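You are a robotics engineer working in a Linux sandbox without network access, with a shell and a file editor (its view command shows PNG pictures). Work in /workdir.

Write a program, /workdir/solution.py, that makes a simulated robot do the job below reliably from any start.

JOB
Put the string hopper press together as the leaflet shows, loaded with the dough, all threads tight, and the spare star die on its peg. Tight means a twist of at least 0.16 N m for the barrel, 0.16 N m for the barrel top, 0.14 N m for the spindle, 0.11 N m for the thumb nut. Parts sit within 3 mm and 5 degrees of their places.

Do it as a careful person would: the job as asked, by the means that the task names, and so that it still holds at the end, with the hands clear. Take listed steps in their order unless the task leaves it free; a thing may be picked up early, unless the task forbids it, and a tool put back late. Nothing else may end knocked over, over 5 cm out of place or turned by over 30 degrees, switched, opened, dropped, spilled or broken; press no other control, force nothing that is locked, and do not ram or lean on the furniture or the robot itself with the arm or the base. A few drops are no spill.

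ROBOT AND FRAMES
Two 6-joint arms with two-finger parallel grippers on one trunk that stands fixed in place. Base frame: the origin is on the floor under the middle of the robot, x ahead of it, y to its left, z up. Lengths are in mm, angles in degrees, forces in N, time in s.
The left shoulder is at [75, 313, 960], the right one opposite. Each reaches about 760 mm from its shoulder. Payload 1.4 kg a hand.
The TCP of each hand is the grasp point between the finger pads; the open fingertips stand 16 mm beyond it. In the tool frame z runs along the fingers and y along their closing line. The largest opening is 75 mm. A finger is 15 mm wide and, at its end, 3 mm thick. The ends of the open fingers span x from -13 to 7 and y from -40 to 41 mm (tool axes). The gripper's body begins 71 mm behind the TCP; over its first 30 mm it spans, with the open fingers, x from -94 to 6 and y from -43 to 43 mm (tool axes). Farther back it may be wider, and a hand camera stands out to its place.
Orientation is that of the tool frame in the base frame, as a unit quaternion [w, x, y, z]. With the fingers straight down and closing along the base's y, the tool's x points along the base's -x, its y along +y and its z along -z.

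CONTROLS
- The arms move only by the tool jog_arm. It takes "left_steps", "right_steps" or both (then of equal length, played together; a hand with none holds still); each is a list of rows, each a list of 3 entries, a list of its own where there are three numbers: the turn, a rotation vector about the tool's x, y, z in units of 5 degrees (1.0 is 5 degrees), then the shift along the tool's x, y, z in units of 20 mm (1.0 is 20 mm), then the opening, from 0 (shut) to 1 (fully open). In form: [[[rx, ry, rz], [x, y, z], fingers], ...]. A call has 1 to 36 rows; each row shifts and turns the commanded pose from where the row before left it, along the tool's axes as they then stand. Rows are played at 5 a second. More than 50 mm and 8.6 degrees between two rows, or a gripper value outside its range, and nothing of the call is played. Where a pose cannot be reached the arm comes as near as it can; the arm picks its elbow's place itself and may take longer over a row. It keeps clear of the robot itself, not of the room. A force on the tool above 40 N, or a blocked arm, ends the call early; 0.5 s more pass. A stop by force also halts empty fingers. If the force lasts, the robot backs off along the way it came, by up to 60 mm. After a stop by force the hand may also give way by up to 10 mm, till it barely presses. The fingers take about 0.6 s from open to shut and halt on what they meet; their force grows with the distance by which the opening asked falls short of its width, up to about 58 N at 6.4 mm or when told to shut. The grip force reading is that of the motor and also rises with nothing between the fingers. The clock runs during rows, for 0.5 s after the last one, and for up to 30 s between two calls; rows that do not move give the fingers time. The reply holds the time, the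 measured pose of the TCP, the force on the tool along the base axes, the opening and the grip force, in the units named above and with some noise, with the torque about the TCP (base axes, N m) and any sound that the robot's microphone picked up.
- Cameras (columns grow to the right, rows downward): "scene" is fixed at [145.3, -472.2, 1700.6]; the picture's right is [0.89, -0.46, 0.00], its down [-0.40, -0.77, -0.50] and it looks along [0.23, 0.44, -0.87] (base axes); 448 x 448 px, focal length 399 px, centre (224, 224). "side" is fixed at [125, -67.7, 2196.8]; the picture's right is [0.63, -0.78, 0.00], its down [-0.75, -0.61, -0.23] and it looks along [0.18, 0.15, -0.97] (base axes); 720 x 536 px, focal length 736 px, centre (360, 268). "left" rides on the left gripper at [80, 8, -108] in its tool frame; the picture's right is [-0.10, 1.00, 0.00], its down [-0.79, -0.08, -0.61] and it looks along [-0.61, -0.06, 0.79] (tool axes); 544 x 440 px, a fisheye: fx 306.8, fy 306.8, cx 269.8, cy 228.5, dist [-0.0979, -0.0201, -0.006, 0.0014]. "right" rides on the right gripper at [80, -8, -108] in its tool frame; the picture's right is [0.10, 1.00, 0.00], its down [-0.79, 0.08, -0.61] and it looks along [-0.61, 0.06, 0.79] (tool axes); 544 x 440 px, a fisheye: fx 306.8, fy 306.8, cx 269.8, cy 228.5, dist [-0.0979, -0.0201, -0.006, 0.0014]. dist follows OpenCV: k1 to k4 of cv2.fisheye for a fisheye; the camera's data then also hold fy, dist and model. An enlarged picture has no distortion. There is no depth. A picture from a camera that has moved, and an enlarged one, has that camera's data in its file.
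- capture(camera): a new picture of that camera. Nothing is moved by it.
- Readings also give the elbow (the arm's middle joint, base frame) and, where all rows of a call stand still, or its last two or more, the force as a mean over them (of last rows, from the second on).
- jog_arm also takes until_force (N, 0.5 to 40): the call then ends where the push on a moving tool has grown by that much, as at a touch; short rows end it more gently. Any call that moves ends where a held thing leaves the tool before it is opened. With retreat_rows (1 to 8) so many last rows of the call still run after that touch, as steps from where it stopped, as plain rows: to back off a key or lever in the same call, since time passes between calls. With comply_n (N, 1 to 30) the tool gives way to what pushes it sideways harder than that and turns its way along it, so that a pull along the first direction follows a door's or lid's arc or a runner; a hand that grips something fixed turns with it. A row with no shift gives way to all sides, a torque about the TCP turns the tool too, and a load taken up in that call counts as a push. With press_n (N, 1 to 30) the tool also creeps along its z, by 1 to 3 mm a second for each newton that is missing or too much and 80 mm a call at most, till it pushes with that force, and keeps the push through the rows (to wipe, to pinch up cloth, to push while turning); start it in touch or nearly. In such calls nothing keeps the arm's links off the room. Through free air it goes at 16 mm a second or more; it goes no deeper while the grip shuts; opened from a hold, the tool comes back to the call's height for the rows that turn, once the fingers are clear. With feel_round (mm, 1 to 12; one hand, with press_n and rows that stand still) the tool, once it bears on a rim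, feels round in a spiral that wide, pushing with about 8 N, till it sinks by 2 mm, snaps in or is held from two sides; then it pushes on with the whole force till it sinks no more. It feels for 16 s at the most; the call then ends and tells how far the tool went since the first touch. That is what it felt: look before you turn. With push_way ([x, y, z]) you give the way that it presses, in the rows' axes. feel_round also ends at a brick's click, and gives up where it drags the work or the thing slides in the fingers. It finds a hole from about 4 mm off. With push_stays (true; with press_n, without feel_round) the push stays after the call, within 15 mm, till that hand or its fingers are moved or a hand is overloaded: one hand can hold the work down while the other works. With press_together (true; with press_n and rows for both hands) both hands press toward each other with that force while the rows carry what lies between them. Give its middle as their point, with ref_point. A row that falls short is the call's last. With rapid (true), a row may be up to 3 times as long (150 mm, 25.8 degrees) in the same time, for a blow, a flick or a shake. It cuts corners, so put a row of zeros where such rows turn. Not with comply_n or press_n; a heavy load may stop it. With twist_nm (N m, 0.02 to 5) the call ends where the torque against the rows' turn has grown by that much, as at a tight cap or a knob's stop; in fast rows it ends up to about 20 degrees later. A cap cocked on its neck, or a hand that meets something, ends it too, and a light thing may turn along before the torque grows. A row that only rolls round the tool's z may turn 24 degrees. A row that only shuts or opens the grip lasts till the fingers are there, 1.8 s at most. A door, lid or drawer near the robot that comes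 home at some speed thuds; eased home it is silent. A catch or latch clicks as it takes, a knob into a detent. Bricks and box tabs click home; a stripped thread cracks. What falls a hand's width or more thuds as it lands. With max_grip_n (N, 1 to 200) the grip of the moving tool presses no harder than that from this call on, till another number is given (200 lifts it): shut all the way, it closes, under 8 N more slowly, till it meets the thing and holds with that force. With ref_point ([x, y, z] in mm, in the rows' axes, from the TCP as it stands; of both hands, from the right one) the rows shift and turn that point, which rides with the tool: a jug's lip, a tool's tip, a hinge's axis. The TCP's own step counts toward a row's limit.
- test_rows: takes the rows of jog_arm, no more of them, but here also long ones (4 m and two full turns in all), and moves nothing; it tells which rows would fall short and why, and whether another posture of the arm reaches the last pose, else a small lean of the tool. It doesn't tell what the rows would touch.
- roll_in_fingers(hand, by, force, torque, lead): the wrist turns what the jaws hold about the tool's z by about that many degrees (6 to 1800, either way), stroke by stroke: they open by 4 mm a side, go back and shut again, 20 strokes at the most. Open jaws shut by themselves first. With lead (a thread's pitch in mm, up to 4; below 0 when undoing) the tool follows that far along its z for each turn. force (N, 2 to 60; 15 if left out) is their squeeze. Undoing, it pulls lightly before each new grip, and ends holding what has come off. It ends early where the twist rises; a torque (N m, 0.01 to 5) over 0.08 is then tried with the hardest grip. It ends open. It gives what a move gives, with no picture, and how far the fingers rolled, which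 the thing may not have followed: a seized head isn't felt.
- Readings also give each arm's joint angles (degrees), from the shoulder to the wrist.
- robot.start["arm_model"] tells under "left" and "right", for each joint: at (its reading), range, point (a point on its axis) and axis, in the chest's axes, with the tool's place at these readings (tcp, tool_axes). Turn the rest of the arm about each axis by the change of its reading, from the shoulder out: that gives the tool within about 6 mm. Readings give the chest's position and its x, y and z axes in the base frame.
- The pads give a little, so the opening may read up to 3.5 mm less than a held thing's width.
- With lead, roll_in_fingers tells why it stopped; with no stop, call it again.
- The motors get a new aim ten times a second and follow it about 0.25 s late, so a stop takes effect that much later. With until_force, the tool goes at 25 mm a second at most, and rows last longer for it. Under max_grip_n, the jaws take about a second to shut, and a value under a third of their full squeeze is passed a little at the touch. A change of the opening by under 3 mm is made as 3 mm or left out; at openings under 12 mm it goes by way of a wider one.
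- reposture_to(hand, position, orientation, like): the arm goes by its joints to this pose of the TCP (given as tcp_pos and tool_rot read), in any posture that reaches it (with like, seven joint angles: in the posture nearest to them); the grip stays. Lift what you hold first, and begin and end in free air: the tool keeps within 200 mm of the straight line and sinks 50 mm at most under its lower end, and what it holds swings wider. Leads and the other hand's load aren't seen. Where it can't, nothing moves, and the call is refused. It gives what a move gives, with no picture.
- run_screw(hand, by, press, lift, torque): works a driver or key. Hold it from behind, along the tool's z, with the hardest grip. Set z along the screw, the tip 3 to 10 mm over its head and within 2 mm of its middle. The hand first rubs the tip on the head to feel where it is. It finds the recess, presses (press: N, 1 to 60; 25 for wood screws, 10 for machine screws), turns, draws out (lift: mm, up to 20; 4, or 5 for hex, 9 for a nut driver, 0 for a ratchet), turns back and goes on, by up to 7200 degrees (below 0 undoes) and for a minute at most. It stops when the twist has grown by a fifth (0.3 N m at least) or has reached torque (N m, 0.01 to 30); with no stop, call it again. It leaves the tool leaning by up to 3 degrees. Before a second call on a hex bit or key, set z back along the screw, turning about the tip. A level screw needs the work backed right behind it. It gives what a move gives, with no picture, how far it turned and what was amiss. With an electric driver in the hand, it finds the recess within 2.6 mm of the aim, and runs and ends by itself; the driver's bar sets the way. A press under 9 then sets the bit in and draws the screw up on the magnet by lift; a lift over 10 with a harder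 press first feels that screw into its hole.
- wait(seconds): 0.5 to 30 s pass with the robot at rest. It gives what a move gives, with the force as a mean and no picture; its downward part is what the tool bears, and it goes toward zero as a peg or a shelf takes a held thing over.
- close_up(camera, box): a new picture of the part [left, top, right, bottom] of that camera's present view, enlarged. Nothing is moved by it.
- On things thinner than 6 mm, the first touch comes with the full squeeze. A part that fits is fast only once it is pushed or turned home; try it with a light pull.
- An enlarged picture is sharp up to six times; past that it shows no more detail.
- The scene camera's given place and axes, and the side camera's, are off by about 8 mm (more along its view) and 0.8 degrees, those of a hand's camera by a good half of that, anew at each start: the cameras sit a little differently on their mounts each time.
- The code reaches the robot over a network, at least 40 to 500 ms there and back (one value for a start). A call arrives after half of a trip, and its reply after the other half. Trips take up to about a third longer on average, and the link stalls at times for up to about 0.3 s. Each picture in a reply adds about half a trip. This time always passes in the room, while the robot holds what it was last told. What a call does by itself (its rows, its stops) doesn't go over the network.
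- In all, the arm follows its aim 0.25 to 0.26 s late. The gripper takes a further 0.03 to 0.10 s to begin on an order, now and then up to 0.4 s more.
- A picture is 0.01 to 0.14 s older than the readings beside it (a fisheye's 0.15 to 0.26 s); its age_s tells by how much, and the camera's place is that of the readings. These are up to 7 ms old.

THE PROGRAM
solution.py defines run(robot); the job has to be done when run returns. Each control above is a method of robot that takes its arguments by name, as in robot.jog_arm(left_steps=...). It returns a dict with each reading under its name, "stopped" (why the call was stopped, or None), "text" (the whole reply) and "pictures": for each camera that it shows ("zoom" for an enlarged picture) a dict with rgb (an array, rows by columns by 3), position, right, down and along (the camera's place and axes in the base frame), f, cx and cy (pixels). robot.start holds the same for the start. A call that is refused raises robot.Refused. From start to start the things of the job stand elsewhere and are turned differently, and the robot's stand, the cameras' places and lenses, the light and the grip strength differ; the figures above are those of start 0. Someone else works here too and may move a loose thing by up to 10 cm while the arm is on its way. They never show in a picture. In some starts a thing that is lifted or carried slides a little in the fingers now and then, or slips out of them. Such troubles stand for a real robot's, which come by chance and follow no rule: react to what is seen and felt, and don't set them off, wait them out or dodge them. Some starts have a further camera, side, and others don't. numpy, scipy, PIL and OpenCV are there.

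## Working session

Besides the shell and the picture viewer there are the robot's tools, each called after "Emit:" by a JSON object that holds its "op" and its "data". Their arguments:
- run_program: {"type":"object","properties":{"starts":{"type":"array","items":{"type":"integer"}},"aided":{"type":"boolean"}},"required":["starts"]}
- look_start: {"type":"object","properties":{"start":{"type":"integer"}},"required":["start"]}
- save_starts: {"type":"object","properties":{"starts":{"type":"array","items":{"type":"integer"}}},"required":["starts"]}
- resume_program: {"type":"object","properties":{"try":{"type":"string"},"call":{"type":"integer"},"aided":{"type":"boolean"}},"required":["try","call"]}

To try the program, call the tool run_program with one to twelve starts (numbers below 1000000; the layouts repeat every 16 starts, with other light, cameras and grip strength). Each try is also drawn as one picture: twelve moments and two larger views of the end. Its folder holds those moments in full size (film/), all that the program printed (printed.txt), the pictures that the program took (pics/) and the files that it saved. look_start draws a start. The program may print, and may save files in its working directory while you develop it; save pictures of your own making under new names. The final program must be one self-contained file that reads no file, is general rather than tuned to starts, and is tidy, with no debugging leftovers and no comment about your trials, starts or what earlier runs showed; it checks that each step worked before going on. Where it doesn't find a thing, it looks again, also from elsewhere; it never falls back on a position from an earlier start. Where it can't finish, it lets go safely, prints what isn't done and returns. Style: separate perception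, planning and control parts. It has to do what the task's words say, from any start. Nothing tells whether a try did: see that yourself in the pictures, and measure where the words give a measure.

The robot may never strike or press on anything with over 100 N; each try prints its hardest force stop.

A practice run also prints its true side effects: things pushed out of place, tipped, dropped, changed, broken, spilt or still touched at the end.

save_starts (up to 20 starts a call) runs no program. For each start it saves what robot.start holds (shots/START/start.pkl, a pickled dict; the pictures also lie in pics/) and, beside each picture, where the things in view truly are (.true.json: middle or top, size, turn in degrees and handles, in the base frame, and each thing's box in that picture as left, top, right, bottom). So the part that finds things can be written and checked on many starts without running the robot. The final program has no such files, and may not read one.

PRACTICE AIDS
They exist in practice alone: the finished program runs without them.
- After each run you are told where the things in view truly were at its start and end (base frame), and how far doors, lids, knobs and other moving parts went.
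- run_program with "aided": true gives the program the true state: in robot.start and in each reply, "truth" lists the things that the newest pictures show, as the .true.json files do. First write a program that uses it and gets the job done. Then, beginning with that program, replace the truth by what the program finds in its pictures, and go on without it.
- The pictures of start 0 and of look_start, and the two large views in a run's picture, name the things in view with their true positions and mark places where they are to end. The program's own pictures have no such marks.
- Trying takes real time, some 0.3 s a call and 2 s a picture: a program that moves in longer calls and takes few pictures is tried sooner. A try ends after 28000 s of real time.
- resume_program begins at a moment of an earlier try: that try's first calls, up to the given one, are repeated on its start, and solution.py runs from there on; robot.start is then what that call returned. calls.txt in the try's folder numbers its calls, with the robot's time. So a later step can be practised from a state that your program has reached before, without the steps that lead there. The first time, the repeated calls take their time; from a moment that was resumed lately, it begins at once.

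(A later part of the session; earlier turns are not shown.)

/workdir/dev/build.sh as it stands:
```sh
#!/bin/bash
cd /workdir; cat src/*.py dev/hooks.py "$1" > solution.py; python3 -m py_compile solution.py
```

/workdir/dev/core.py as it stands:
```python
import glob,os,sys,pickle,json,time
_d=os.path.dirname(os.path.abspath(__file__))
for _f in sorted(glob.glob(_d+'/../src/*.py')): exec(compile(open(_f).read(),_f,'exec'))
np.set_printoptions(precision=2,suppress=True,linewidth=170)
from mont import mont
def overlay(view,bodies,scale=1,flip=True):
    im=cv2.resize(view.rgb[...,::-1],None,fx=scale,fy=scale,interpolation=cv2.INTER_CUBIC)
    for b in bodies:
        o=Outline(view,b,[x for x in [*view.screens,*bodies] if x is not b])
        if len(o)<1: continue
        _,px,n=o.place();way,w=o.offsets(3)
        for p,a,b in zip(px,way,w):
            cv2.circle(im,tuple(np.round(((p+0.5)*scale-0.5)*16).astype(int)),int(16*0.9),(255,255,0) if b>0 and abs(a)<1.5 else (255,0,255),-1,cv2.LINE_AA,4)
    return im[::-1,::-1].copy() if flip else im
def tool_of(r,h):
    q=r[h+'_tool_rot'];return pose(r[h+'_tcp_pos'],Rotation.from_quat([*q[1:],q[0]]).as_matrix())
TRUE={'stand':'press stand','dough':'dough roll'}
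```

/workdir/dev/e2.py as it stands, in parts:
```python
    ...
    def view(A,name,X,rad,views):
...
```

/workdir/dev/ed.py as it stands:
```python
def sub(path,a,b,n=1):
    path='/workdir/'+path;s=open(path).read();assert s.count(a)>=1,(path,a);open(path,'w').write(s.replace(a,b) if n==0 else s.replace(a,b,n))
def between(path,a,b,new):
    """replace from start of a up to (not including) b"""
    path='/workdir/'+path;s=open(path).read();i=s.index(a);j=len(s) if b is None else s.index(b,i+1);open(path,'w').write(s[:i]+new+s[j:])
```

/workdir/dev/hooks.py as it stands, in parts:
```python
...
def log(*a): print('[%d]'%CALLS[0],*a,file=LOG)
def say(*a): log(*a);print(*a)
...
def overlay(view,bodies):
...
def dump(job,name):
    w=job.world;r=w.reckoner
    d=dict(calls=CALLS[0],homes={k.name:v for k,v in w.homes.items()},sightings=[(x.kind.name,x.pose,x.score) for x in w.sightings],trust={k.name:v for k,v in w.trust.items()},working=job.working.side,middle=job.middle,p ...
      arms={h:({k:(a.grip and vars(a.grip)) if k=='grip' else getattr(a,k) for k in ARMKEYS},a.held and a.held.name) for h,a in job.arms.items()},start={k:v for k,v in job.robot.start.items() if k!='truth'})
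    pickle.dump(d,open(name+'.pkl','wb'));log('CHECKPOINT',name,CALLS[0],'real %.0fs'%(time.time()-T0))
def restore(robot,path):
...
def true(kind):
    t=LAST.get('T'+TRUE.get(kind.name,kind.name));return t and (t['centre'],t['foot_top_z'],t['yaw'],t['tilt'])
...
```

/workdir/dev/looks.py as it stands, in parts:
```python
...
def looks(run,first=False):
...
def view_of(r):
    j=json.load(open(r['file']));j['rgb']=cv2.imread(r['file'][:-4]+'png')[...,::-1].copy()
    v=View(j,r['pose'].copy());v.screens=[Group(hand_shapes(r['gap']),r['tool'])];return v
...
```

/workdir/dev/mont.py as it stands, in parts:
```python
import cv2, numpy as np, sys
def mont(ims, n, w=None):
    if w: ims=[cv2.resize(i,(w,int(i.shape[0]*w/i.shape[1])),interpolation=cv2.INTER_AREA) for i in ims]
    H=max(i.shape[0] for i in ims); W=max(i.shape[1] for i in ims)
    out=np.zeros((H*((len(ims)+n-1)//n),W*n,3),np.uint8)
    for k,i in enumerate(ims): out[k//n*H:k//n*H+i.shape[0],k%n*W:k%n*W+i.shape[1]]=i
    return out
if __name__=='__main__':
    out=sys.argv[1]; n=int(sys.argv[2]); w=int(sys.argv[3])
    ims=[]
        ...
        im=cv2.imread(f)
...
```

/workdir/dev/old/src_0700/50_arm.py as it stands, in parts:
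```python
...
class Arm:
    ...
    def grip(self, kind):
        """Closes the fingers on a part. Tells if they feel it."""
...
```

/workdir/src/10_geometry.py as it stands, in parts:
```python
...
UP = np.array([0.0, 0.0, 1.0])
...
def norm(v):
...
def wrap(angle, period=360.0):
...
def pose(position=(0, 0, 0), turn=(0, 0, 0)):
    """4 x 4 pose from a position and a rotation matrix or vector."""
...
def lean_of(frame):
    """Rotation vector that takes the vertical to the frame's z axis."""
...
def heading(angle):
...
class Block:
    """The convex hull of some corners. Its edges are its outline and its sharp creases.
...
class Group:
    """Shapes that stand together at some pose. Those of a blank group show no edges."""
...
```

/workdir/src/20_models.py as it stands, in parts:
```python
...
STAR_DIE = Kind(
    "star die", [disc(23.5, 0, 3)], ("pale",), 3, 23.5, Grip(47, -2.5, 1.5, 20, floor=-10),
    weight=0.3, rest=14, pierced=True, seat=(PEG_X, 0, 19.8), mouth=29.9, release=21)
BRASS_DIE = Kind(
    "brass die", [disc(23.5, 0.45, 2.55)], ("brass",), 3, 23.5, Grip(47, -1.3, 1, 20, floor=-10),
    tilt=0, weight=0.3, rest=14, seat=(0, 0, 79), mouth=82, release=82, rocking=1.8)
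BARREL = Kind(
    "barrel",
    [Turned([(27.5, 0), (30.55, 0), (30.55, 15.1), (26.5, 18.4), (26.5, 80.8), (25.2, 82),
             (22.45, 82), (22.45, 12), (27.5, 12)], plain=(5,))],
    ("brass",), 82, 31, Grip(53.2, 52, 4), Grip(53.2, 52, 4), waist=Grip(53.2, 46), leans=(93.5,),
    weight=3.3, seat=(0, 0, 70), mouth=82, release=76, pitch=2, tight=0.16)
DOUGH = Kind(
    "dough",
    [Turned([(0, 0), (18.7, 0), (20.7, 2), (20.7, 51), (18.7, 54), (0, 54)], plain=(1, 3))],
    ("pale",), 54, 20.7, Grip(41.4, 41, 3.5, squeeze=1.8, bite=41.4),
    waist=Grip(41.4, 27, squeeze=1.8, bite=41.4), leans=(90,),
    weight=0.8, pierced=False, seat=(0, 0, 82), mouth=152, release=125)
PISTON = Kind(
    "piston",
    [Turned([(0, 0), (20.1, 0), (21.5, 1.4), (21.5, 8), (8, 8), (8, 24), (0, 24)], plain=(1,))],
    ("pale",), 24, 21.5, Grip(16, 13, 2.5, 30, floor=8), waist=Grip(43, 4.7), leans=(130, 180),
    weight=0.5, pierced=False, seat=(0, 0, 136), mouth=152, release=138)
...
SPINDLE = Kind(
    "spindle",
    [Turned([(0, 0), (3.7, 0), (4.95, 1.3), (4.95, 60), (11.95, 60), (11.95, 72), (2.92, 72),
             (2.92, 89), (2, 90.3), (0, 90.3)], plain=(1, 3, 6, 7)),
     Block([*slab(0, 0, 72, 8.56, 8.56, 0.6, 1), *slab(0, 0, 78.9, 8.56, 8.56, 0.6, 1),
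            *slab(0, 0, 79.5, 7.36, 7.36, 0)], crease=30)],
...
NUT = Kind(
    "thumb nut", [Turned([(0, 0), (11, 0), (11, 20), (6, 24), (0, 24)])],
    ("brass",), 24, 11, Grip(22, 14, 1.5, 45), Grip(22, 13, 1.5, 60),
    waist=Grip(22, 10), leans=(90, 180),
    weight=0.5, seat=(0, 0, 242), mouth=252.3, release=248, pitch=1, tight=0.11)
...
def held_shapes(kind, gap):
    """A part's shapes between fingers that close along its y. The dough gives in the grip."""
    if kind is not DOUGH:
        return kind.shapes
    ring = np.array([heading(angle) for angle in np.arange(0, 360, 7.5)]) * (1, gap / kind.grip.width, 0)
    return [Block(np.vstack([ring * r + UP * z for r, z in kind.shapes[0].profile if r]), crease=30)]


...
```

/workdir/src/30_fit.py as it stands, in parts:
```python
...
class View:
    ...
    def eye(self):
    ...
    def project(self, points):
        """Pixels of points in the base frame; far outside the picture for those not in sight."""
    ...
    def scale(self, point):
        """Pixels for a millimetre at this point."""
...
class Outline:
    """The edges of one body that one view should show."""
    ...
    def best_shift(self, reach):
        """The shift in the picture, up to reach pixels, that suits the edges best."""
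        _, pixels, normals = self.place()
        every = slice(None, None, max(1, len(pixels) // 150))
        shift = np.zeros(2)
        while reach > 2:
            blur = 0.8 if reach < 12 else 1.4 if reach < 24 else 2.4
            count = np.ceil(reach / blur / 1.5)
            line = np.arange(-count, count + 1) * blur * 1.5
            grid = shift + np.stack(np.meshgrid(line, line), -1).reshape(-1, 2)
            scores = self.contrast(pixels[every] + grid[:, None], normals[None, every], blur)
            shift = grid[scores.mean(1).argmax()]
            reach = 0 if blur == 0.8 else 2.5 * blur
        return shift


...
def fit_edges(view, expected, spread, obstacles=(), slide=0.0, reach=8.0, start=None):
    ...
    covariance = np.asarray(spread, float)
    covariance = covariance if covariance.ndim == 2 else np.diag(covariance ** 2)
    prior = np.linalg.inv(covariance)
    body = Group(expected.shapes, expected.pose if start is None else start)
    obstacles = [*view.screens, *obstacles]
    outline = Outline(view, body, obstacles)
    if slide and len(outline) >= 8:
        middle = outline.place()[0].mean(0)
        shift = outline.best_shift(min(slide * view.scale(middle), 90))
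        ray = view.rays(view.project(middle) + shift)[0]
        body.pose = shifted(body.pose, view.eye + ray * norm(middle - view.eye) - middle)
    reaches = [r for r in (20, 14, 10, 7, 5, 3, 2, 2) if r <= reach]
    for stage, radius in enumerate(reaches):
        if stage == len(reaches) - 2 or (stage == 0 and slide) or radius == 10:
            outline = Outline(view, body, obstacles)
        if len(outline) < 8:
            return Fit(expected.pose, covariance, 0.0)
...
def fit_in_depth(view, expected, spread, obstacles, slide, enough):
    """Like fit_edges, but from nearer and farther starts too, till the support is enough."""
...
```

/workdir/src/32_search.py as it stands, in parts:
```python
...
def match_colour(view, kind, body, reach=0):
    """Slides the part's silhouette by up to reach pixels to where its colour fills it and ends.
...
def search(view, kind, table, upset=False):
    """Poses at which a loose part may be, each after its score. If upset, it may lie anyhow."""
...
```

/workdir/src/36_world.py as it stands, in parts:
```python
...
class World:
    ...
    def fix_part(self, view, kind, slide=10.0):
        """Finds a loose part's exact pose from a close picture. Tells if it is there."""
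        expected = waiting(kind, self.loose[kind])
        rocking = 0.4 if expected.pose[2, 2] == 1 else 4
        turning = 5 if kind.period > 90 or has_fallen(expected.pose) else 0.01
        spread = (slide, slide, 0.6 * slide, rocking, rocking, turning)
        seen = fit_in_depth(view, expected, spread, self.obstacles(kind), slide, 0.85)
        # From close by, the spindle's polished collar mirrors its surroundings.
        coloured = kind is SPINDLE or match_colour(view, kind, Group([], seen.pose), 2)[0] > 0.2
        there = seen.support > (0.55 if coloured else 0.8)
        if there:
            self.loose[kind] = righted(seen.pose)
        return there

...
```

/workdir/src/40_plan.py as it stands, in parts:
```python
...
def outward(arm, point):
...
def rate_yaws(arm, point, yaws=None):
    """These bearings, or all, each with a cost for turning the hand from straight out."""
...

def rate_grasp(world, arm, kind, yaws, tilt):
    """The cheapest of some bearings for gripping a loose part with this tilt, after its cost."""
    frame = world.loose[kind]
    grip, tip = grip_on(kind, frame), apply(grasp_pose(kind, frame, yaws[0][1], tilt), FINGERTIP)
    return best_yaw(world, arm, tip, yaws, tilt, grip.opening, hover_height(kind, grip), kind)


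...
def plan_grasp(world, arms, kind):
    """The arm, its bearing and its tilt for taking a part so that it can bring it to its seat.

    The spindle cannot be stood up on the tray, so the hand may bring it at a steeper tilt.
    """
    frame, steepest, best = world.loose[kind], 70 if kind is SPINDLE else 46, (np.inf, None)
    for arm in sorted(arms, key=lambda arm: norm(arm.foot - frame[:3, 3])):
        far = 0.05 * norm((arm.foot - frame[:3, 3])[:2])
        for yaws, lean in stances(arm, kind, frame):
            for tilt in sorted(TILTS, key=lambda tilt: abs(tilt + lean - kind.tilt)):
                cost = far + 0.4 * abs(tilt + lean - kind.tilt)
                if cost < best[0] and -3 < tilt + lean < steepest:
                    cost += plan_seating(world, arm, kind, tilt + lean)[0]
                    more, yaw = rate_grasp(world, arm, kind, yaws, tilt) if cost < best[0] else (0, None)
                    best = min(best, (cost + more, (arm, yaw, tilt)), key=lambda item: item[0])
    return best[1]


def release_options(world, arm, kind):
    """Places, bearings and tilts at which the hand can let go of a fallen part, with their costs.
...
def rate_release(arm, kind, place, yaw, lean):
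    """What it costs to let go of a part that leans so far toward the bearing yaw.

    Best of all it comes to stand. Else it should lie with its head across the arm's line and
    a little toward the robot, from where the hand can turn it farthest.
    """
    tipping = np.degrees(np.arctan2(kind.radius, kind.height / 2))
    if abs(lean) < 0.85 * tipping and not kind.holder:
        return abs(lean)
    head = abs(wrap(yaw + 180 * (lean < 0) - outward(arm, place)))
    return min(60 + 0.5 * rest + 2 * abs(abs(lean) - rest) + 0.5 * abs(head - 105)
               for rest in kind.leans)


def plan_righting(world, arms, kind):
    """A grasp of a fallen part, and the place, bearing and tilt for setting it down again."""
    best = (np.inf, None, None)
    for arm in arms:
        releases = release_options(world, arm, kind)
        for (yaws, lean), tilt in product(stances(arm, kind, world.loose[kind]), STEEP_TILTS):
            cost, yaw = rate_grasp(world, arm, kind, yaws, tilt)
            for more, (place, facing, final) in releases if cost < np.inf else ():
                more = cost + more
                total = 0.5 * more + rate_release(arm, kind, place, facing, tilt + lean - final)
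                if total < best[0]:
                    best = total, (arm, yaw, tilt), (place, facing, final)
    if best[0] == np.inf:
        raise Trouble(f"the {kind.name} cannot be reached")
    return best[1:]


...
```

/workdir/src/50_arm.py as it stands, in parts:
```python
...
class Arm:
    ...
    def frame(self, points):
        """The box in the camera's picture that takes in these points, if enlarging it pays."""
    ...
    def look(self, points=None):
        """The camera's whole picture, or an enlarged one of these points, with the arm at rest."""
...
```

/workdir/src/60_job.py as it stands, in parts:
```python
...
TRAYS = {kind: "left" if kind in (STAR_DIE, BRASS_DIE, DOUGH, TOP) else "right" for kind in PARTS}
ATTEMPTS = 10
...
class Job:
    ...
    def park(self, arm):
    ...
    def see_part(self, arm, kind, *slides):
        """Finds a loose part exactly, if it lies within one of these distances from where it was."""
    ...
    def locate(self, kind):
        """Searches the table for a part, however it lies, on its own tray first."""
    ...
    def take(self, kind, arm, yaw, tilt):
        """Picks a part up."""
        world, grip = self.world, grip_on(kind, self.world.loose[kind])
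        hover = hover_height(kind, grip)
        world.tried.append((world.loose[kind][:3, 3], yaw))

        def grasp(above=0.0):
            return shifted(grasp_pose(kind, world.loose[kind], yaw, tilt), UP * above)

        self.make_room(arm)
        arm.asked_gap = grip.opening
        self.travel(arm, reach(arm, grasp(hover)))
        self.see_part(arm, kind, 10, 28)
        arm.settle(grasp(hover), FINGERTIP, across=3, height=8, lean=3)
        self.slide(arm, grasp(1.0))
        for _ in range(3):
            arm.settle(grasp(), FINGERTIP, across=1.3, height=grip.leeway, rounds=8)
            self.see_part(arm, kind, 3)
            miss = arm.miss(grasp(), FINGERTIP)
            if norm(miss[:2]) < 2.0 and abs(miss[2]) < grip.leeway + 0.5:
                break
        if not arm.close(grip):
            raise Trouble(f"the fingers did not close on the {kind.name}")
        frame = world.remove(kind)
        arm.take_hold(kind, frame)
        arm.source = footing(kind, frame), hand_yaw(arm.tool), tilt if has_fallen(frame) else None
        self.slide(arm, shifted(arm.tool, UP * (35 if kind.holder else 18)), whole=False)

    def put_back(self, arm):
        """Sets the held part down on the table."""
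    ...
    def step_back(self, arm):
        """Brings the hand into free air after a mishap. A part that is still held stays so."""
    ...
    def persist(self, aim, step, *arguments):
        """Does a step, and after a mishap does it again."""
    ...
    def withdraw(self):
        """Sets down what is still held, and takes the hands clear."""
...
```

```bash
cd /workdir; cat > dev/w.sh <<'P'
#!/bin/bash
grep "WATCH\|TROUBLE\|TEXT\|CLAIMS examine" /workdir/runs/$1/dev.log | grep -v "reposture_to None\|see_thread\|WATCH fit\|WATCH screw\|WATCH place\|TROUBLE fit\|TROUBLE place\|step_back" | cut -c1-${2:-140}
P
chmod +x dev/w.sh; dev/w.sh 057_start35 | head -50
```

```text
[602] WATCH locate barrel top  off [159. 239.] z -14 yaw 79 tilt 143 stand [453.   8.] -47 
[602] WATCH plan_righting barrel top left lean 142 grasp 48 25 release [564. 308. 722.] 105 25 left 142
[615] WATCH take barrel top  off [156. 239.] z -4 yaw 79 tilt 143 stand [453.   8.] -47 
[635] WATCH put_back barrel top  off [106. 275.] z -14 yaw 130 tilt 142 stand [453.   8.] -47 
[639] CLAIMS examine barrel top 0.87 lean 142 bearing 114 at [566. 305. 726.] ([559.0, 283.0, 744.0], [706.0, 783.0], 83.0, 142)
[639] WATCH locate barrel top  off [106. 275.] z -14 yaw 130 tilt 142 stand [453.   8.] -47 
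[639] WATCH plan_righting barrel top left lean -142 grasp -65 50 release [564. 308. 746.] 105 -50 left -42
[648] WATCH take barrel top  off [103. 275.] z -2 yaw 129 tilt 142 stand [453.   8.] -47 
[656] WATCH put_back barrel top  off [113. 291.] z 4 yaw 160 tilt 0 stand [453.   8.] -47 
[660] CLAIMS examine barrel top 0.91 lean 0 bearing 0 at [570. 325. 726.] ([566.0, 299.0, 742.0], [724.0, 760.0], 113.0, 0)
[660] WATCH locate barrel top  off [113. 291.] z 4 yaw 160 tilt 0 stand [453.   8.] -47 
[671] TEXT jog_arm stopped in row 6 (left hand): the held thing left the tool; the commanded pose is now the measured one ['stopped in row 6
[672] TROUBLE take barrel top a move was stopped: stopped in row 6 (left hand): the held thing left the tool; the commanded pose is now the 
[679] CLAIMS examine barrel top 0.90 lean 0 bearing 0 at [567. 323. 726.] ([562.0, 298.0, 742.0], [724.0, 760.0], 111.0, 0)
[679] WATCH locate barrel top  off [109. 290.] z 4 yaw 158 tilt 0 stand [453.   8.] -47 
[688] WATCH take barrel top  off [107. 290.] z 15 yaw 158 tilt 1 stand [453.   8.] -47 
[691] WATCH bring barrel top  off [-2.  1.] z 162 yaw -154 tilt 1 stand [453.   8.] -47 16.726809619779374
[698] WATCH put_in barrel top  off [-0.  0.] z 148 yaw -143 tilt 1 stand [453.   8.] -47 
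[700] WATCH start_thread barrel top  off [-0.  0.] z 148 yaw 97 tilt 0 stand [453.   8.] -47 0.666072259677909
[761] WATCH tighten barrel top est z 142.2 off [-0.  0.] z 142 yaw -144 tilt 0 stand [453.   8.] -47 True
[765] WATCH confirm barrel top est z 142.0 off [-0.  0.] z 142 yaw -144 tilt 0 stand [453.   8.] -47 
[766] WATCH put_back None  None 
```

```bash
cd /workdir; cat >> dev/hooks.py <<'P'
def topple(job,kind,turn=85,drop=3,side=1,place=None):
    """dev only: lays a part over, or (turn=0) sets it on the tray floor"""
    w=job.world;f=w.loose[kind];arm=job.arms[TRAYS[kind]]
    t0=45 if turn else 10
    c,yaw=rate_grasp(w,arm,kind,rate_yaws(arm,f[:3,3]),t0)
    while yaw is None: t0+=5 if not turn else -5;c,yaw=rate_grasp(w,arm,kind,rate_yaws(arm,f[:3,3]),t0)
    job.take(kind,arm,yaw,t0)
    w.loose[kind]=pose(turn=(0,90,0)) if kind.waist else np.eye(4)
    opts=release_options(w,arm,kind) if place is None else None;del w.loose[kind]
    if place is None:
        c,(p,y,t)=min(opts,key=lambda o:0.3*o[0]+abs(t0-turn-o[1][2])+5*(np.sign(wrap(o[1][1]-outward(arm,o[1][0])))!=side))
    else: p,y,t=np.array([*place,w.table+4]),outward(arm,np.array([*place,0])),t0-turn
    arm.source=(p+UP*drop,y,t);job.put_back(arm);job.park(arm);arm.look()
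    log('WATCH toppled',kind.name,t0,t,p.round(),true(kind))
P
cat > dev/x61.py <<'P'
@guarded
def run(robot):
    global ATTEMPTS;ATTEMPTS=3
    job=restore(robot,'/workdir/runs/055_start35/cp0105_draw_stand_near_.pkl');w=job.world
    for k in (DOUGH,PISTON,NUT,BARREL):
        try:
            topple(job,k);w.tried.clear()
            arm=job.persist('hold '+k.name,job.get_hold_of,k)
            log('WATCH HELD',k.name,true(k));job.put_back(arm)
        except (Trouble,robot.Refused) as t: say('Stopped',k.name,t);job.step_back(job.working)
        dump(job,'cp%04d_after_%s'%(CALLS[0],k.name.split()[-1]))
    job.withdraw();say('calls',CALLS[0])
P
dev/build.sh dev/x61.py
```

```text
(no output)
```

Emit:
{"op": "resume_program", "data": {"try": "055_start35", "call": 105, "aided": true}}

```text
start 35: the program ran to its end; ended at 493 s after 167 calls; force stops 0; side effects: none; picture: runs/058_start35/film.png
truly, at the start (base frame, mm): press stand middle [533.0, 50.0, 761.0], turned -33.0 degrees; brass die middle [496.0, 263.0, 735.0], turned -86.0 degrees; star die middle [488.0, 367.0, 735.0], turned -86.0 degrees; dough roll middle [564.0, 280.0, 751.0], turned -79.0 degrees; piston middle [434.0, -164.0, 736.0], turned -88.0 degrees; cross handle middle [511.0, -210.0, 731.0], turned -88.0 degrees; barrel middle [589.0, -157.0, 765.0], turned -88.0 degrees; barrel top middle [652.0, 296.0, 742.0], turned -42.0 degrees; spindle middle [594.0, -262.0, 769.0], turned -88.0 degrees; thumb nut middle [439.0, -269.0, 736.0], turned -88.0 degrees; parts tray middle [512.0, -220.0, 733.0], turned -88.0 degrees; yellow t-shirt middle [582.0, 650.0, 742.0], its own corners (two of the hem, then the upper outer ends) [[531.0, 626.0, 723.0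], [586.0, 656.0, 722.0], [615.0, 588.0, 721.0], [538.0, 765.0, 721.0]], the middle of its top edge [628.0, 685.0, 722.0], 22% lying open; parts tray middle [556.0, 328.0, 727.0], turned -86.0 degrees
truly, at the end (base frame, mm): press stand middle [436.0, 26.0, 761.0], turned -47.0 degrees; brass die middle [496.0, 263.0, 735.0], turned -86.0 degrees; star die middle [488.0, 367.0, 735.0], turned -86.0 degrees; dough roll middle [566.0, 285.0, 751.0], turned 23.0 degrees; piston middle [434.0, -164.0, 736.0], turned -88.0 degrees; cross handle middle [511.0, -210.0, 731.0], turned -88.0 degrees; barrel middle [585.0, -155.0, 765.0], turned -86.0 degrees; barrel top middle [652.0, 296.0, 742.0], turned -42.0 degrees; spindle middle [594.0, -262.0, 769.0], turned -88.0 degrees; thumb nut middle [433.0, -273.0, 735.0], turned 18.0 degrees; parts tray middle [556.0, 328.0, 727.0], turned -86.0 degrees; parts tray middle [512.0, -220.0, 733.0], turned -88.0 degrees; yellow t-shirt middle [582.0, 650.0, 742.0], its own corners (two of the hem, then the upper outer ends) [[531.0, 626.0, 723.0], [586.0, 656.0, 722.0], [615.0, 588.0, 721.0], [538.0, 765.0, 721.0]], the middle of its top edge [628.0, 685.0, 722.0], 22% lying open
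Stopped piston the piston is not where it was
Attempt 1 hold thumb nut failed: the thumb nut is not where it was.
Attempt 2 hold thumb nut failed: the thumb nut is not where it was.
Attempt 3 hold thumb nut failed: the thumb nut is not where it was.
Stopped thumb nut it was not possible hold thumb nut
Stopped barrel a move was stopped: stopped in row 6 (right hand): the held thing left the tool; the commanded pose is now the measured one
calls 272
```

```bash
cd /workdir; dev/w.sh 058_start35 | head -70
```

```text
[114] WATCH take dough  off [109. 272.] z 18 yaw -33 tilt 0 stand [453.   8.] -47 
[124] WATCH put_back dough  off [113. 277.] z 4 yaw 70 tilt 0 stand [453.   8.] -47 
[127] WATCH toppled dough 45 -40 [573. 310. 749.] ([566.0, 285.0, 751.0], [724.0, 778.0], 23.0, 0)
[131] CLAIMS examine dough 0.84 lean 0 bearing 0 at [576. 315. 718.] ([566.0, 285.0, 751.0], [724.0, 778.0], 23.0, 0)
[131] WATCH locate dough  off [113. 277.] z 4 yaw 70 tilt 0 stand [453.   8.] -47 
[138] WATCH take dough  off [112. 277.] z 18 yaw 70 tilt 0 stand [453.   8.] -47 
[138] WATCH HELD dough ([565.0, 285.0, 765.0], [738.0, 792.0], 23.0, 0)
[144] WATCH put_back dough  off [113. 277.] z 4 yaw 70 tilt 0 stand [453.   8.] -47 
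[155] TROUBLE take piston the piston is not where it was ([434.0, -164.0, 736.0], [724.0, 748.0], -88.0, 0)
[176] WATCH take thumb nut  off [ -16. -277.] z 20 yaw -41 tilt 0 stand [453.   8.] -47 
[186] WATCH put_back thumb nut  off [ -20. -281.] z 1 yaw 65 tilt 90 stand [453.   8.] -47 
[189] WATCH toppled thumb nut 45 -40 [ 460. -247.  732.] ([433.0, -273.0, 735.0], [721.0, 748.0], 18.0, 90)
[193] CLAIMS examine thumb nut 0.98 lean 89 bearing 112 at [ 453. -258.  717.] ([433.0, -273.0, 735.0], [721.0, 748.0], 18.0, 90)
[193] WATCH locate thumb nut  off [ -20. -281.] z 1 yaw 65 tilt 90 stand [453.   8.] -47 
[193] WATCH plan_righting thumb nut left lean -89 grasp -11 45 release [573. 310. 749.] -105 -45 left 0
[199] TROUBLE take thumb nut the thumb nut is not where it was ([433.0, -273.0, 735.0], [721.0, 748.0], 18.0, 90)
[208] CLAIMS examine thumb nut 0.92 lean 89 bearing 113 at [ 453. -258.  717.] ([433.0, -273.0, 735.0], [721.0, 748.0], 18.0, 90)
[208] WATCH locate thumb nut  off [ -20. -281.] z 1 yaw 65 tilt 90 stand [453.   8.] -47 
[208] WATCH plan_righting thumb nut left lean -89 grasp -11 45 release [573. 310. 749.] -105 -45 left 0
[214] TROUBLE take thumb nut the thumb nut is not where it was ([433.0, -273.0, 735.0], [721.0, 748.0], 18.0, 90)
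[229] CLAIMS examine thumb nut False ([433.0, -273.0, 735.0], [721.0, 748.0], 18.0, 90)
[233] CLAIMS examine thumb nut 0.97 lean 88 bearing 112 at [ 454. -252.  716.] ([433.0, -273.0, 735.0], [721.0, 748.0], 18.0, 90)
[233] WATCH locate thumb nut  off [ -20. -281.] z 1 yaw 65 tilt 90 stand [453.   8.] -47 
[233] WATCH plan_righting thumb nut left lean -88 grasp -12 45 release [573. 310. 749.] -105 -40 left -3
[239] TROUBLE take thumb nut the thumb nut is not where it was ([433.0, -273.0, 735.0], [721.0, 748.0], 18.0, 90)
[264] WATCH take barrel  off [ 132. -167.] z 16 yaw -40 tilt 1 stand [453.   8.] -47 
[266] TEXT jog_arm stopped in row 6 (right hand): the held thing left the tool; the commanded pose is now the measured one ['stopped in row 
[267] TROUBLE put_back barrel a move was stopped: stopped in row 6 (right hand): the held thing left the tool; the commanded pose is now the
[270] WATCH put_back None  None 
```

```bash
cd /workdir; awk -F'[][]' '($2>=145 && $2<=155)||($2>=194 && $2<=199)' runs/058_start35/dev.log | grep -v "fit_hold\|search_stand" | cut -c1-150; ls runs/058_start35/v01[4-9]*; cd runs/058_start35; python3 ../../dev/mont.py /tmp/m.jpg 3 480 $(ls v014[5-9].jpg v015[0-5].jpg v019[3-9].jpg 2>/dev/null)
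```

```text
[145] l relax<travel t241 tip [560.  316.7 784.5] lag [ 0.08 -0.12  0.02  0.02  0.01  0.02] mv [-0.08  0.12 -0.02 -0.02 -0.01 -0.02] gap 51.5 0.1 f [ 
[146] l follow<travel t245 tip [303.4 412.9 948.7] lag [-0.27 -0.47  0.23  0.47 -0.13 -0.29] mv [-24.71 -48.98  30.93  27.8    0.32  -1.7 ] gap 51.5 0
[147] r relax<travel t246 tip [ 306.9 -413.8  950.2] lag [-0.07  0.02 -0.02 -0.19 -0.2  -0.19] mv [ 0.07 -0.02  0.02  0.19  0.2   0.19] gap 37.9 0.0 f
[148] r follow<travel t251 tip [ 461.  -143.1  760.6] lag [ 0.18  0.39  0.4  -0.88  0.21 -0.45] mv [ 43.12  29.99  27.03 -89.01  -3.7   -4.03] gap 37.
[149] fit fit_in_depth sup 0.87 d [-5.92 -2.42 -8.16 -0.64  0.56 -0.  ] sd [0.16 0.07 0.08 0.09 0.1  0.01]
[150] r follow<slide t253 tip [ 454.8 -142.7  726.8] lag [ 0.12  0.51  0.14 -0.43  0.27 -0.52] mv [ 0.16  6.83  1.73 -8.99  0.03 -0.18] gap 37.9 0.0 f
[151] r settle<take t254 tip [ 455.4 -143.5  726.8] lag [ 0.01 -0.04  0.07 -1.2   0.17 -0.11] mv [-0.01  0.04 -0.07  0.    0.3   0.11] gap 37.9 0.0 f 
[152] r settle<take t255 tip [ 455.4 -143.5  726.8] lag [ 0.05 -0.04  0.07 -1.26  0.1  -0.11] mv [-0.04 -0.    0.   -0.   -0.1  -0.  ] gap 37.9 0.1 f 
[153] r settle<take t256 tip [ 458.6 -142.4  729.5] lag [ 0.05  0.04  0.04 -0.53  0.12 -0.16] mv [-0.   -0.07  0.03 -0.88 -0.02  0.05] gap 37.9 0.1 f 
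[154] r relax<settle t257 tip [ 458.6 -142.3  729.5] lag [-0.01 -0.02  0.01  0.    0.   -0.  ] mv [ 0.01  0.02 -0.01 -0.   -0.    0.  ] gap 37.9 0.0 f
[155] fit fit_in_depth sup 0.76 d [-0.47  2.34 -1.9  -0.7   0.59  0.  ] sd [0.12 0.06 0.03 0.05 0.05 0.01]
[155] fit fit_in_depth sup 0.77 d [-0.47  2.33 -1.9  -0.7   0.59  0.  ] sd [0.12 0.06 0.03 0.05 0.05 0.01]
[155] fit fit_in_depth sup 0.76 d [-0.47  2.34 -1.9  -0.7   0.58  0.  ] sd [0.12 0.06 0.03 0.05 0.05 0.01]
[155] fit fit_in_depth sup 0.76 d [-0.47  2.33 -1.9  -0.7   0.58  0.  ] sd [0.12 0.06 0.03 0.05 0.05 0.01]
[155] fit fit_in_depth sup 0.76 d [-0.47  2.34 -1.9  -0.7   0.58  0.  ] sd [0.12 0.06 0.03 0.05 0.05 0.01]
[155] TROUBLE take piston the piston is not where it was ([434.0, -164.0, 736.0], [724.0, 748.0], -88.0, 0)
[155] Stopped piston the piston is not where it was
[194] r relax<travel t328 tip [ 445.2 -231.8  964.5] lag [-0.08  0.06 -0.02  0.11 -0.01  0.01] mv [ 0.08 -0.06  0.02 -0.11  0.01 -0.01] gap 31.6 0.0 f
[195] r follow<travel t331 tip [ 305.9 -415.9  950.7] lag [-0.16 -0.73  0.72 -0.43 -0.13 -0.19] mv [-34.21 -28.34  37.29 -10.9    1.5    3.02] gap 31.
[196] l relax<travel t333 tip [301.4 411.7 948.2] lag [-0.01  0.28 -0.42 -0.1  -0.01 -0.  ] mv [ 0.01 -0.28  0.42  0.1   0.01  0.  ] gap 44.5 0.1 f [-
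[197] l follow<travel t339 tip [ 457.7 -259.1  757.9] lag [ 0.13  1.13 -0.25 -0.34 -0.19 -0.41] mv [ 80.56  77.84 -72.34 -40.6   -9.68  -6.28] gap 44.
[198] fit fit_in_depth sup 0.27 d [ 8.56 -4.11  9.22  1.86  0.65  0.48] sd [0.64 1.37 0.37 1.63 3.62 0.45]
[198] fit fit_in_depth sup 0.23 d [ 8.97 -5.15  9.01  0.85  0.37  0.06] sd [0.7  1.45 0.38 1.73 3.69 0.52]
[198] fit fit_in_depth sup 0.26 d [ 8.7  -4.48  9.14  1.93  0.76  0.42] sd [0.61 1.3  0.35 1.67 3.67 0.51]
[198] fit fit_in_depth sup 0.20 d [ 7.98 -3.08  9.59 -0.44 -0.16 -0.23] sd [1.81 3.9  0.95 2.43 3.77 0.69]
[198] fit fit_in_depth sup 0.25 d [ 8.31 -3.63  9.36  1.9   0.53  0.43] sd [0.64 1.36 0.36 1.63 3.62 0.5 ]
[199] fit fit_in_depth sup 0.28 d [26.47 -8.29 12.38 -0.16 -0.08 -1.09] sd [1.48 2.01 1.22 2.62 3.8  1.68]
[199] fit fit_in_depth sup 0.27 d [21.49 -0.64 13.98  0.82  0.38 -2.48] sd [1.87 1.92 1.4  2.9  3.84 3.01]
[199] fit fit_in_depth sup 0.34 d [28.29 -8.63 12.11  1.04  0.43  1.47] sd [0.93 1.7  0.92 2.5  3.68 1.42]
[199] fit fit_in_depth sup 0.20 d [14.13 16.06 18.53  0.26  0.11  1.01] sd [0.79 1.38 0.52 1.95 3.69 0.96]
[199] fit fit_in_depth sup 0.28 d [21.86 -4.34  8.83  0.89  0.37  0.19] sd [1.48 2.62 0.72 1.86 3.7  1.48]
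[199] TROUBLE take thumb nut the thumb nut is not where it was ([433.0, -273.0, 735.0], [721.0, 748.0], 18.0, 90)
runs/058_start35/v0149.jpg
runs/058_start35/v0155.jpg
runs/058_start35/v0161.jpg
runs/058_start35/v0162.jpg
runs/058_start35/v0171.jpg
runs/058_start35/v0174.jpg
runs/058_start35/v0193.jpg
runs/058_start35/v0198.jpg
runs/058_start35/v0199.jpg
```

View /tmp/m.jpg

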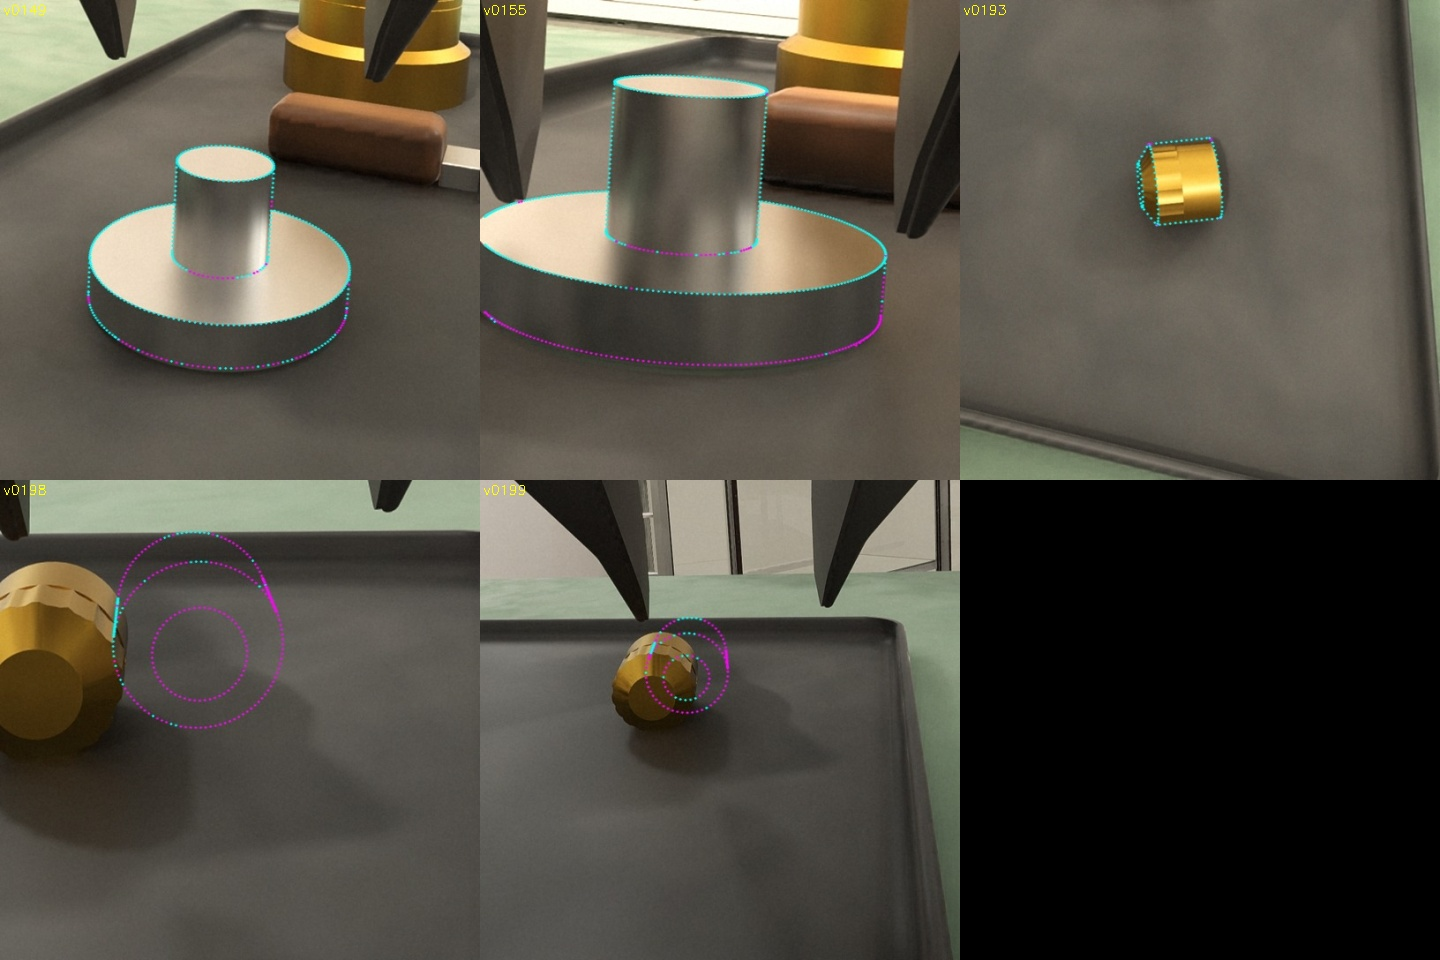

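```bash
cd /workdir/dev; cat > t24.py <<'P'
from looks import *
R=looks('058_start35')
for n in (198,199):
    r=R[n];v=view_of(r);f=r['loose']['thumb nut'];b=Group(NUT.shapes,f)
    o=Outline(v,b,v.screens);print(n,len(o),v.scale(f[:3,3]),v.project(f[:3,3]),o.best_shift(90),f[:3,3],v.eye)
    for s,p in search(v,NUT,r['stand'][2,3],True): print('  ',round(s,2),p[:3,3],lean_of(p))
    cv2.imwrite('/tmp/a%d.jpg'%n,overlay(v,[b]))
P
python3 t24.py; python3 mont.py /tmp/m.jpg 2 544 /tmp/a198.jpg /tmp/a199.jpg
```

```text
198 278 7.771008926062597 [[268.91 316.56]] [58.8 84. ] [ 456.75 -268.26  727.66] [ 401.46 -116.9   788.42]
   0.38 [ 483.92 -260.2   720.63] [-0.31 -0.    0.  ]
   0.31 [ 485.21 -262.96  724.2 ] [-2.51 -7.2   0.  ]
   0.84 [ 485.08 -265.82  733.69] [-83.4  -34.47   0.  ]
   0.86 [ 477.45 -247.18  733.34] [82.15 33.56 -0.  ]
   0.84 [ 485.08 -265.83  733.69] [-83.4  -34.47   0.  ]
   0.4 [ 487.56 -269.16  732.68] [73.45 50.67 -0.  ]
   0.36 [ 478.74 -249.55  746.46] [-176.74  -29.62    0.  ]
   0.1 [ 494.18 -286.28  746.46] [-46.7  164.91   0.  ]
199 137 3.8689555760558236 [[231.84 303.88]] [86.4 67.2] [ 456.75 -268.26  727.66] [ 401.46 -116.9   788.42]
   0.51 [ 484.51 -259.97  720.76] [ 4.53 -0.33  0.  ]
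   0.99 [ 485.56 -266.66  733.58] [-83.88 -34.51   0.  ]
   1.0 [ 478.37 -248.85  732.9 ] [81.9  33.47 -0.  ]
   1.0 [ 485.55 -266.62  733.59] [-83.84 -34.55   0.  ]
   0.55 [ 484.13 -259.29  743.58] [  49.38 -171.6     0.  ]
```

View /tmp/m.jpg

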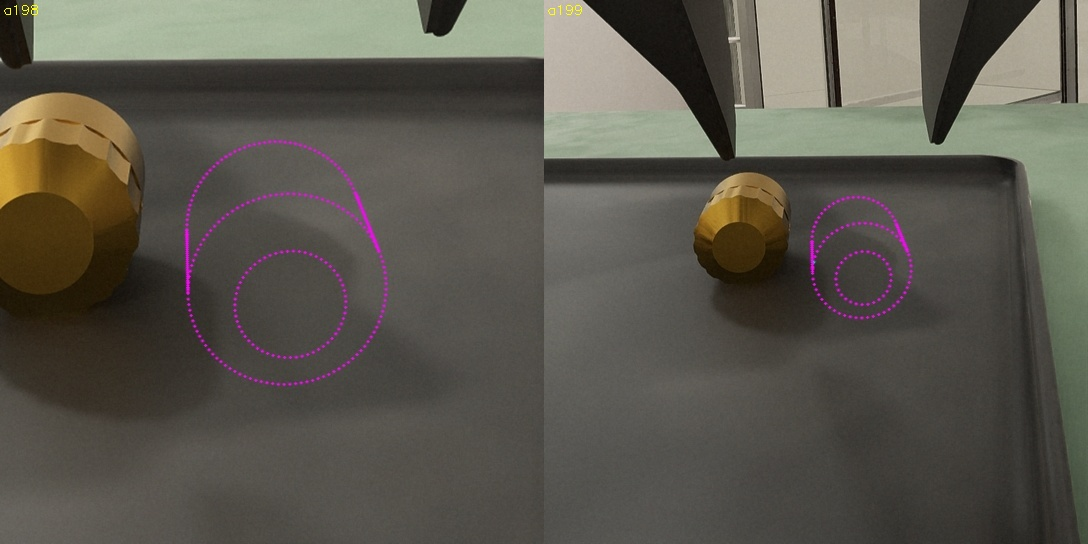

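```bash
cd /workdir; cat > /tmp/e.py <<'P'
import sys; sys.path.insert(0,'/workdir/dev')
from ed import *
sub('src/30_fit.py','''            blur = 0.8 if reach < 12 else 1.4 if reach < 24 else 2.4
            count = np.ceil(reach / blur / 1.5)''','''            blur = 0.8 if reach < 12 else 1.4 if reach < 24 else 2.4 if reach < 100 else 4.0
            count = np.ceil(reach / blur / 1.5)''')
sub('src/30_fit.py','min(slide * view.scale(middle), 90)','min(slide * view.scale(middle), 160)')
sub('src/36_world.py','''        # From close by, the spindle's polished collar mirrors its surroundings.
        coloured = kind is SPINDLE or match_colour(view, kind, Group([], seen.pose), 2)[0] > 0.2
''','''        # From close by, polished steel shows the colours of its surroundings.
        coloured = (kind in (PISTON, SPINDLE) or slide < 5
                    or match_colour(view, kind, Group([], seen.pose), 2)[0] > 0.2)
''')
sub('src/60_job.py','self.see_part(arm, kind, 10, 28)','self.see_part(arm, kind, 10, 40)')
sub('src/40_plan.py','''        releases = release_options(world, arm, kind)
''','''        releases, far = release_options(world, arm, kind), remoteness(arm, world.loose[kind])
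''')
sub('src/40_plan.py','''                more = cost + more
                total = 0.5 * more + rate_release(arm, kind, place, facing, tilt + lean - final)
''','''                total = far + 0.5 * (cost + more) + rate_release(arm, kind, place, facing,
                                                                 tilt + lean - final)
''')
sub('src/40_plan.py','        return abs(lean)\n','        return 0.7 * abs(lean)\n')
sub('src/40_plan.py','''    for arm in sorted(arms, key=lambda arm: norm(arm.foot - frame[:3, 3])):
        far = 0.05 * norm((arm.foot - frame[:3, 3])[:2])
''','''    for arm in sorted(arms, key=lambda arm: remoteness(arm, frame)):
        far = remoteness(arm, frame)
''')
sub('src/40_plan.py','''def rate_grasp(world''','''def remoteness(arm, frame):
    """The cost of working far from the shoulder, where the hand's pose is known less well."""
    return 0.05 * norm((arm.foot - frame[:3, 3])[:2])


def rate_grasp(world''')
P
python3 /tmp/e.py; cd dev; cat > t24.py <<'P'
from looks import *
R=looks('058_start35')
r=R[199];v=view_of(r);f=r['loose']['thumb nut'];b=Group(NUT.shapes,f)
t=time.time();s=fit_in_depth(v,b,(40,40,24,4,4,5),[],40,.85);print(s.support,s.pose[:3,3],time.time()-t)
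P
python3 t24.py; cd ..; cat > dev/x61.py <<'P'
@guarded
def run(robot):
    global ATTEMPTS;ATTEMPTS=3
    job=restore(robot,'/workdir/runs/055_start35/cp0105_draw_stand_near_.pkl');w=job.world
    for k in (DOUGH,PISTON,NUT,BARREL,STAR_DIE,BRASS_DIE):
        try:
            if k is DOUGH: k.grip.height=26
            def go():
                if k not in w.loose: job.locate(k)
                topple(job,k) if k.waist else topple(job,k,0,place=(510,335) if k is STAR_DIE else (620,370))
            job.persist('topple',go);w.tried.clear()
            if k is DOUGH: k.grip.height=41
            if k.waist:
                arm=job.persist('hold '+k.name,job.get_hold_of,k)
                log('WATCH HELD',k.name,true(k));job.put_back(arm)
            else: job.persist('fit '+k.name,job.fit,k)
        except (Trouble,robot.Refused) as t: say('Stopped',k.name,t);job.step_back(job.working)
        dump(job,'cp%04d_after_%s'%(CALLS[0],k.name.split()[-1]))
    job.withdraw();say('calls',CALLS[0])
P
dev/build.sh dev/x61.py
```

```text
1.0 [ 485.56 -266.64  733.59] 0.07374095916748047
```

Emit:
{"op": "resume_program", "data": {"try": "055_start35", "call": 105, "aided": true}}

```text
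start 35: the program ran to its end; ended at 281 s after 59 calls; force stops 0; side effects: none; picture: runs/059_start35/film.png
truly, at the start (base frame, mm): press stand middle [533.0, 50.0, 761.0], turned -33.0 degrees; brass die middle [496.0, 263.0, 735.0], turned -86.0 degrees; star die middle [488.0, 367.0, 735.0], turned -86.0 degrees; dough roll middle [564.0, 280.0, 751.0], turned -79.0 degrees; piston middle [434.0, -164.0, 736.0], turned -88.0 degrees; cross handle middle [511.0, -210.0, 731.0], turned -88.0 degrees; barrel middle [589.0, -157.0, 765.0], turned -88.0 degrees; barrel top middle [652.0, 296.0, 742.0], turned -42.0 degrees; spindle middle [594.0, -262.0, 769.0], turned -88.0 degrees; thumb nut middle [439.0, -269.0, 736.0], turned -88.0 degrees; parts tray middle [512.0, -220.0, 733.0], turned -88.0 degrees; yellow t-shirt middle [582.0, 650.0, 742.0], its own corners (two of the hem, then the upper outer ends) [[531.0, 626.0, 723.0], [586.0, 656.0, 722.0], [615.0, 588.0, 721.0], [538.0, 765.0, 721.0]], the middle of its top edge [628.0, 685.0, 722.0], 22% lying open; parts tray middle [556.0, 328.0, 727.0], turned -86.0 degrees
truly, at the end (base frame, mm): press stand middle [436.0, 26.0, 761.0], turned -47.0 degrees; brass die middle [496.0, 263.0, 735.0], turned -86.0 degrees; star die middle [488.0, 367.0, 735.0], turned -86.0 degrees; dough roll middle [565.0, 278.0, 751.0], turned -12.0 degrees; piston middle [434.0, -164.0, 736.0], turned -88.0 degrees; cross handle middle [511.0, -210.0, 731.0], turned -88.0 degrees; barrel middle [589.0, -157.0, 765.0], turned -88.0 degrees; barrel top middle [652.0, 296.0, 742.0], turned -42.0 degrees; spindle middle [594.0, -262.0, 769.0], turned -88.0 degrees; thumb nut middle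 [439.0, -269.0, 736.0], turned -88.0 degrees; parts tray middle [556.0, 328.0, 727.0], turned -86.0 degrees; leaflet middle [867.0, 111.0, 853.0], turned -95.0 degrees; yellow t-shirt middle [582.0, 650.0, 742.0], its own corners (two of the hem, then the upper outer ends) [[531.0, 626.0, 723.0], [586.0, 656.0, 722.0], [615.0, 588.0, 721.0], [538.0, 765.0, 721.0]], the middle of its top edge [628.0, 685.0, 722.0], 22% lying open; parts tray middle [512.0, -220.0, 733.0], turned -88.0 degrees
Stopped dough a move was stopped: stopped in row 5 (left hand): the held thing left the tool; the commanded pose is now the measured one
run:2666 run:2745 g:2692 step_back:2514 load:1792 held_shapes:490 __init__:211 scipy.spatial._qhull.ConvexHull.__init__:2492 scipy.spatial._qhull._Qhull.__init__:356
```

```bash
cd /workdir; dev/w.sh 059_start35 | head -90
```

```text
[114] WATCH take dough  off [108. 272.] z 17 yaw -33 tilt 1 stand [453.   8.] -47 
[125] WATCH put_back dough  off [114. 275.] z 0 yaw 58 tilt 90 stand [453.   8.] -47 
[128] WATCH toppled dough 45 -40 [573. 310. 749.] ([567.0, 283.0, 744.0], [720.0, 768.0], 11.0, 90)
[132] CLAIMS examine dough 0.85 lean 89 bearing 106 at [575. 313. 718.] ([567.0, 283.0, 744.0], [720.0, 768.0], 11.0, 90)
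[132] WATCH locate dough  off [114. 275.] z 0 yaw 58 tilt 90 stand [453.   8.] -47 
[132] WATCH plan_righting dough left lean -89 grasp -72 45 release [573. 310. 737.] -105 -40 left -4
[139] WATCH take dough  off [111. 275.] z 13 yaw 58 tilt 90 stand [453.   8.] -47 
[149] WATCH put_back dough  off [114. 267.] z 4 yaw 40 tilt 0 stand [453.   8.] -47 
[153] CLAIMS examine dough 0.84 lean 0 bearing 0 at [577. 305. 720.] ([567.0, 275.0, 751.0], [724.0, 778.0], -7.0, 0)
[153] WATCH locate dough  off [114. 267.] z 4 yaw 40 tilt 0 stand [453.   8.] -47 
[160] WATCH take dough  off [112. 267.] z 16 yaw 40 tilt 0 stand [453.   8.] -47 
[160] WATCH HELD dough ([565.0, 275.0, 764.0], [736.0, 791.0], -7.0, 0)
[162] TEXT jog_arm stopped in row 5 (left hand): the held thing left the tool; the commanded pose is now the measured one ['stopped in row 5
[163] TROUBLE put_back dough a move was stopped: stopped in row 5 (left hand): the held thing left the tool; the commanded pose is now the m
```

```bash
cd /workdir; cat > /tmp/e.py <<'P'
import sys; sys.path.insert(0,'/workdir/dev')
from ed import *
sub('src/20_models.py','''    ring = np.array([heading(angle) for angle in np.arange(0, 360, 7.5)]) * (1, gap / kind.grip.width, 0)
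    return [Block(np.vstack([ring * r + UP * z for r, z in kind.shapes[0].profile if r]), crease=30)]
''','''    squash = np.clip(gap / kind.grip.width, 0.7, 1)
    ring = np.array([heading(angle) for angle in np.arange(0, 360, 7.5)]) * (1, squash, 0)
    corners = np.vstack([ring * r + UP * z for r, z in kind.shapes[0].profile if r])
    return [Block(corners, crease=30)]
''')
P
python3 /tmp/e.py; sed -i 's/for k in (DOUGH,PISTON/for k in (PISTON/' dev/x61.py; dev/build.sh dev/x61.py
```

```text
(no output)
```

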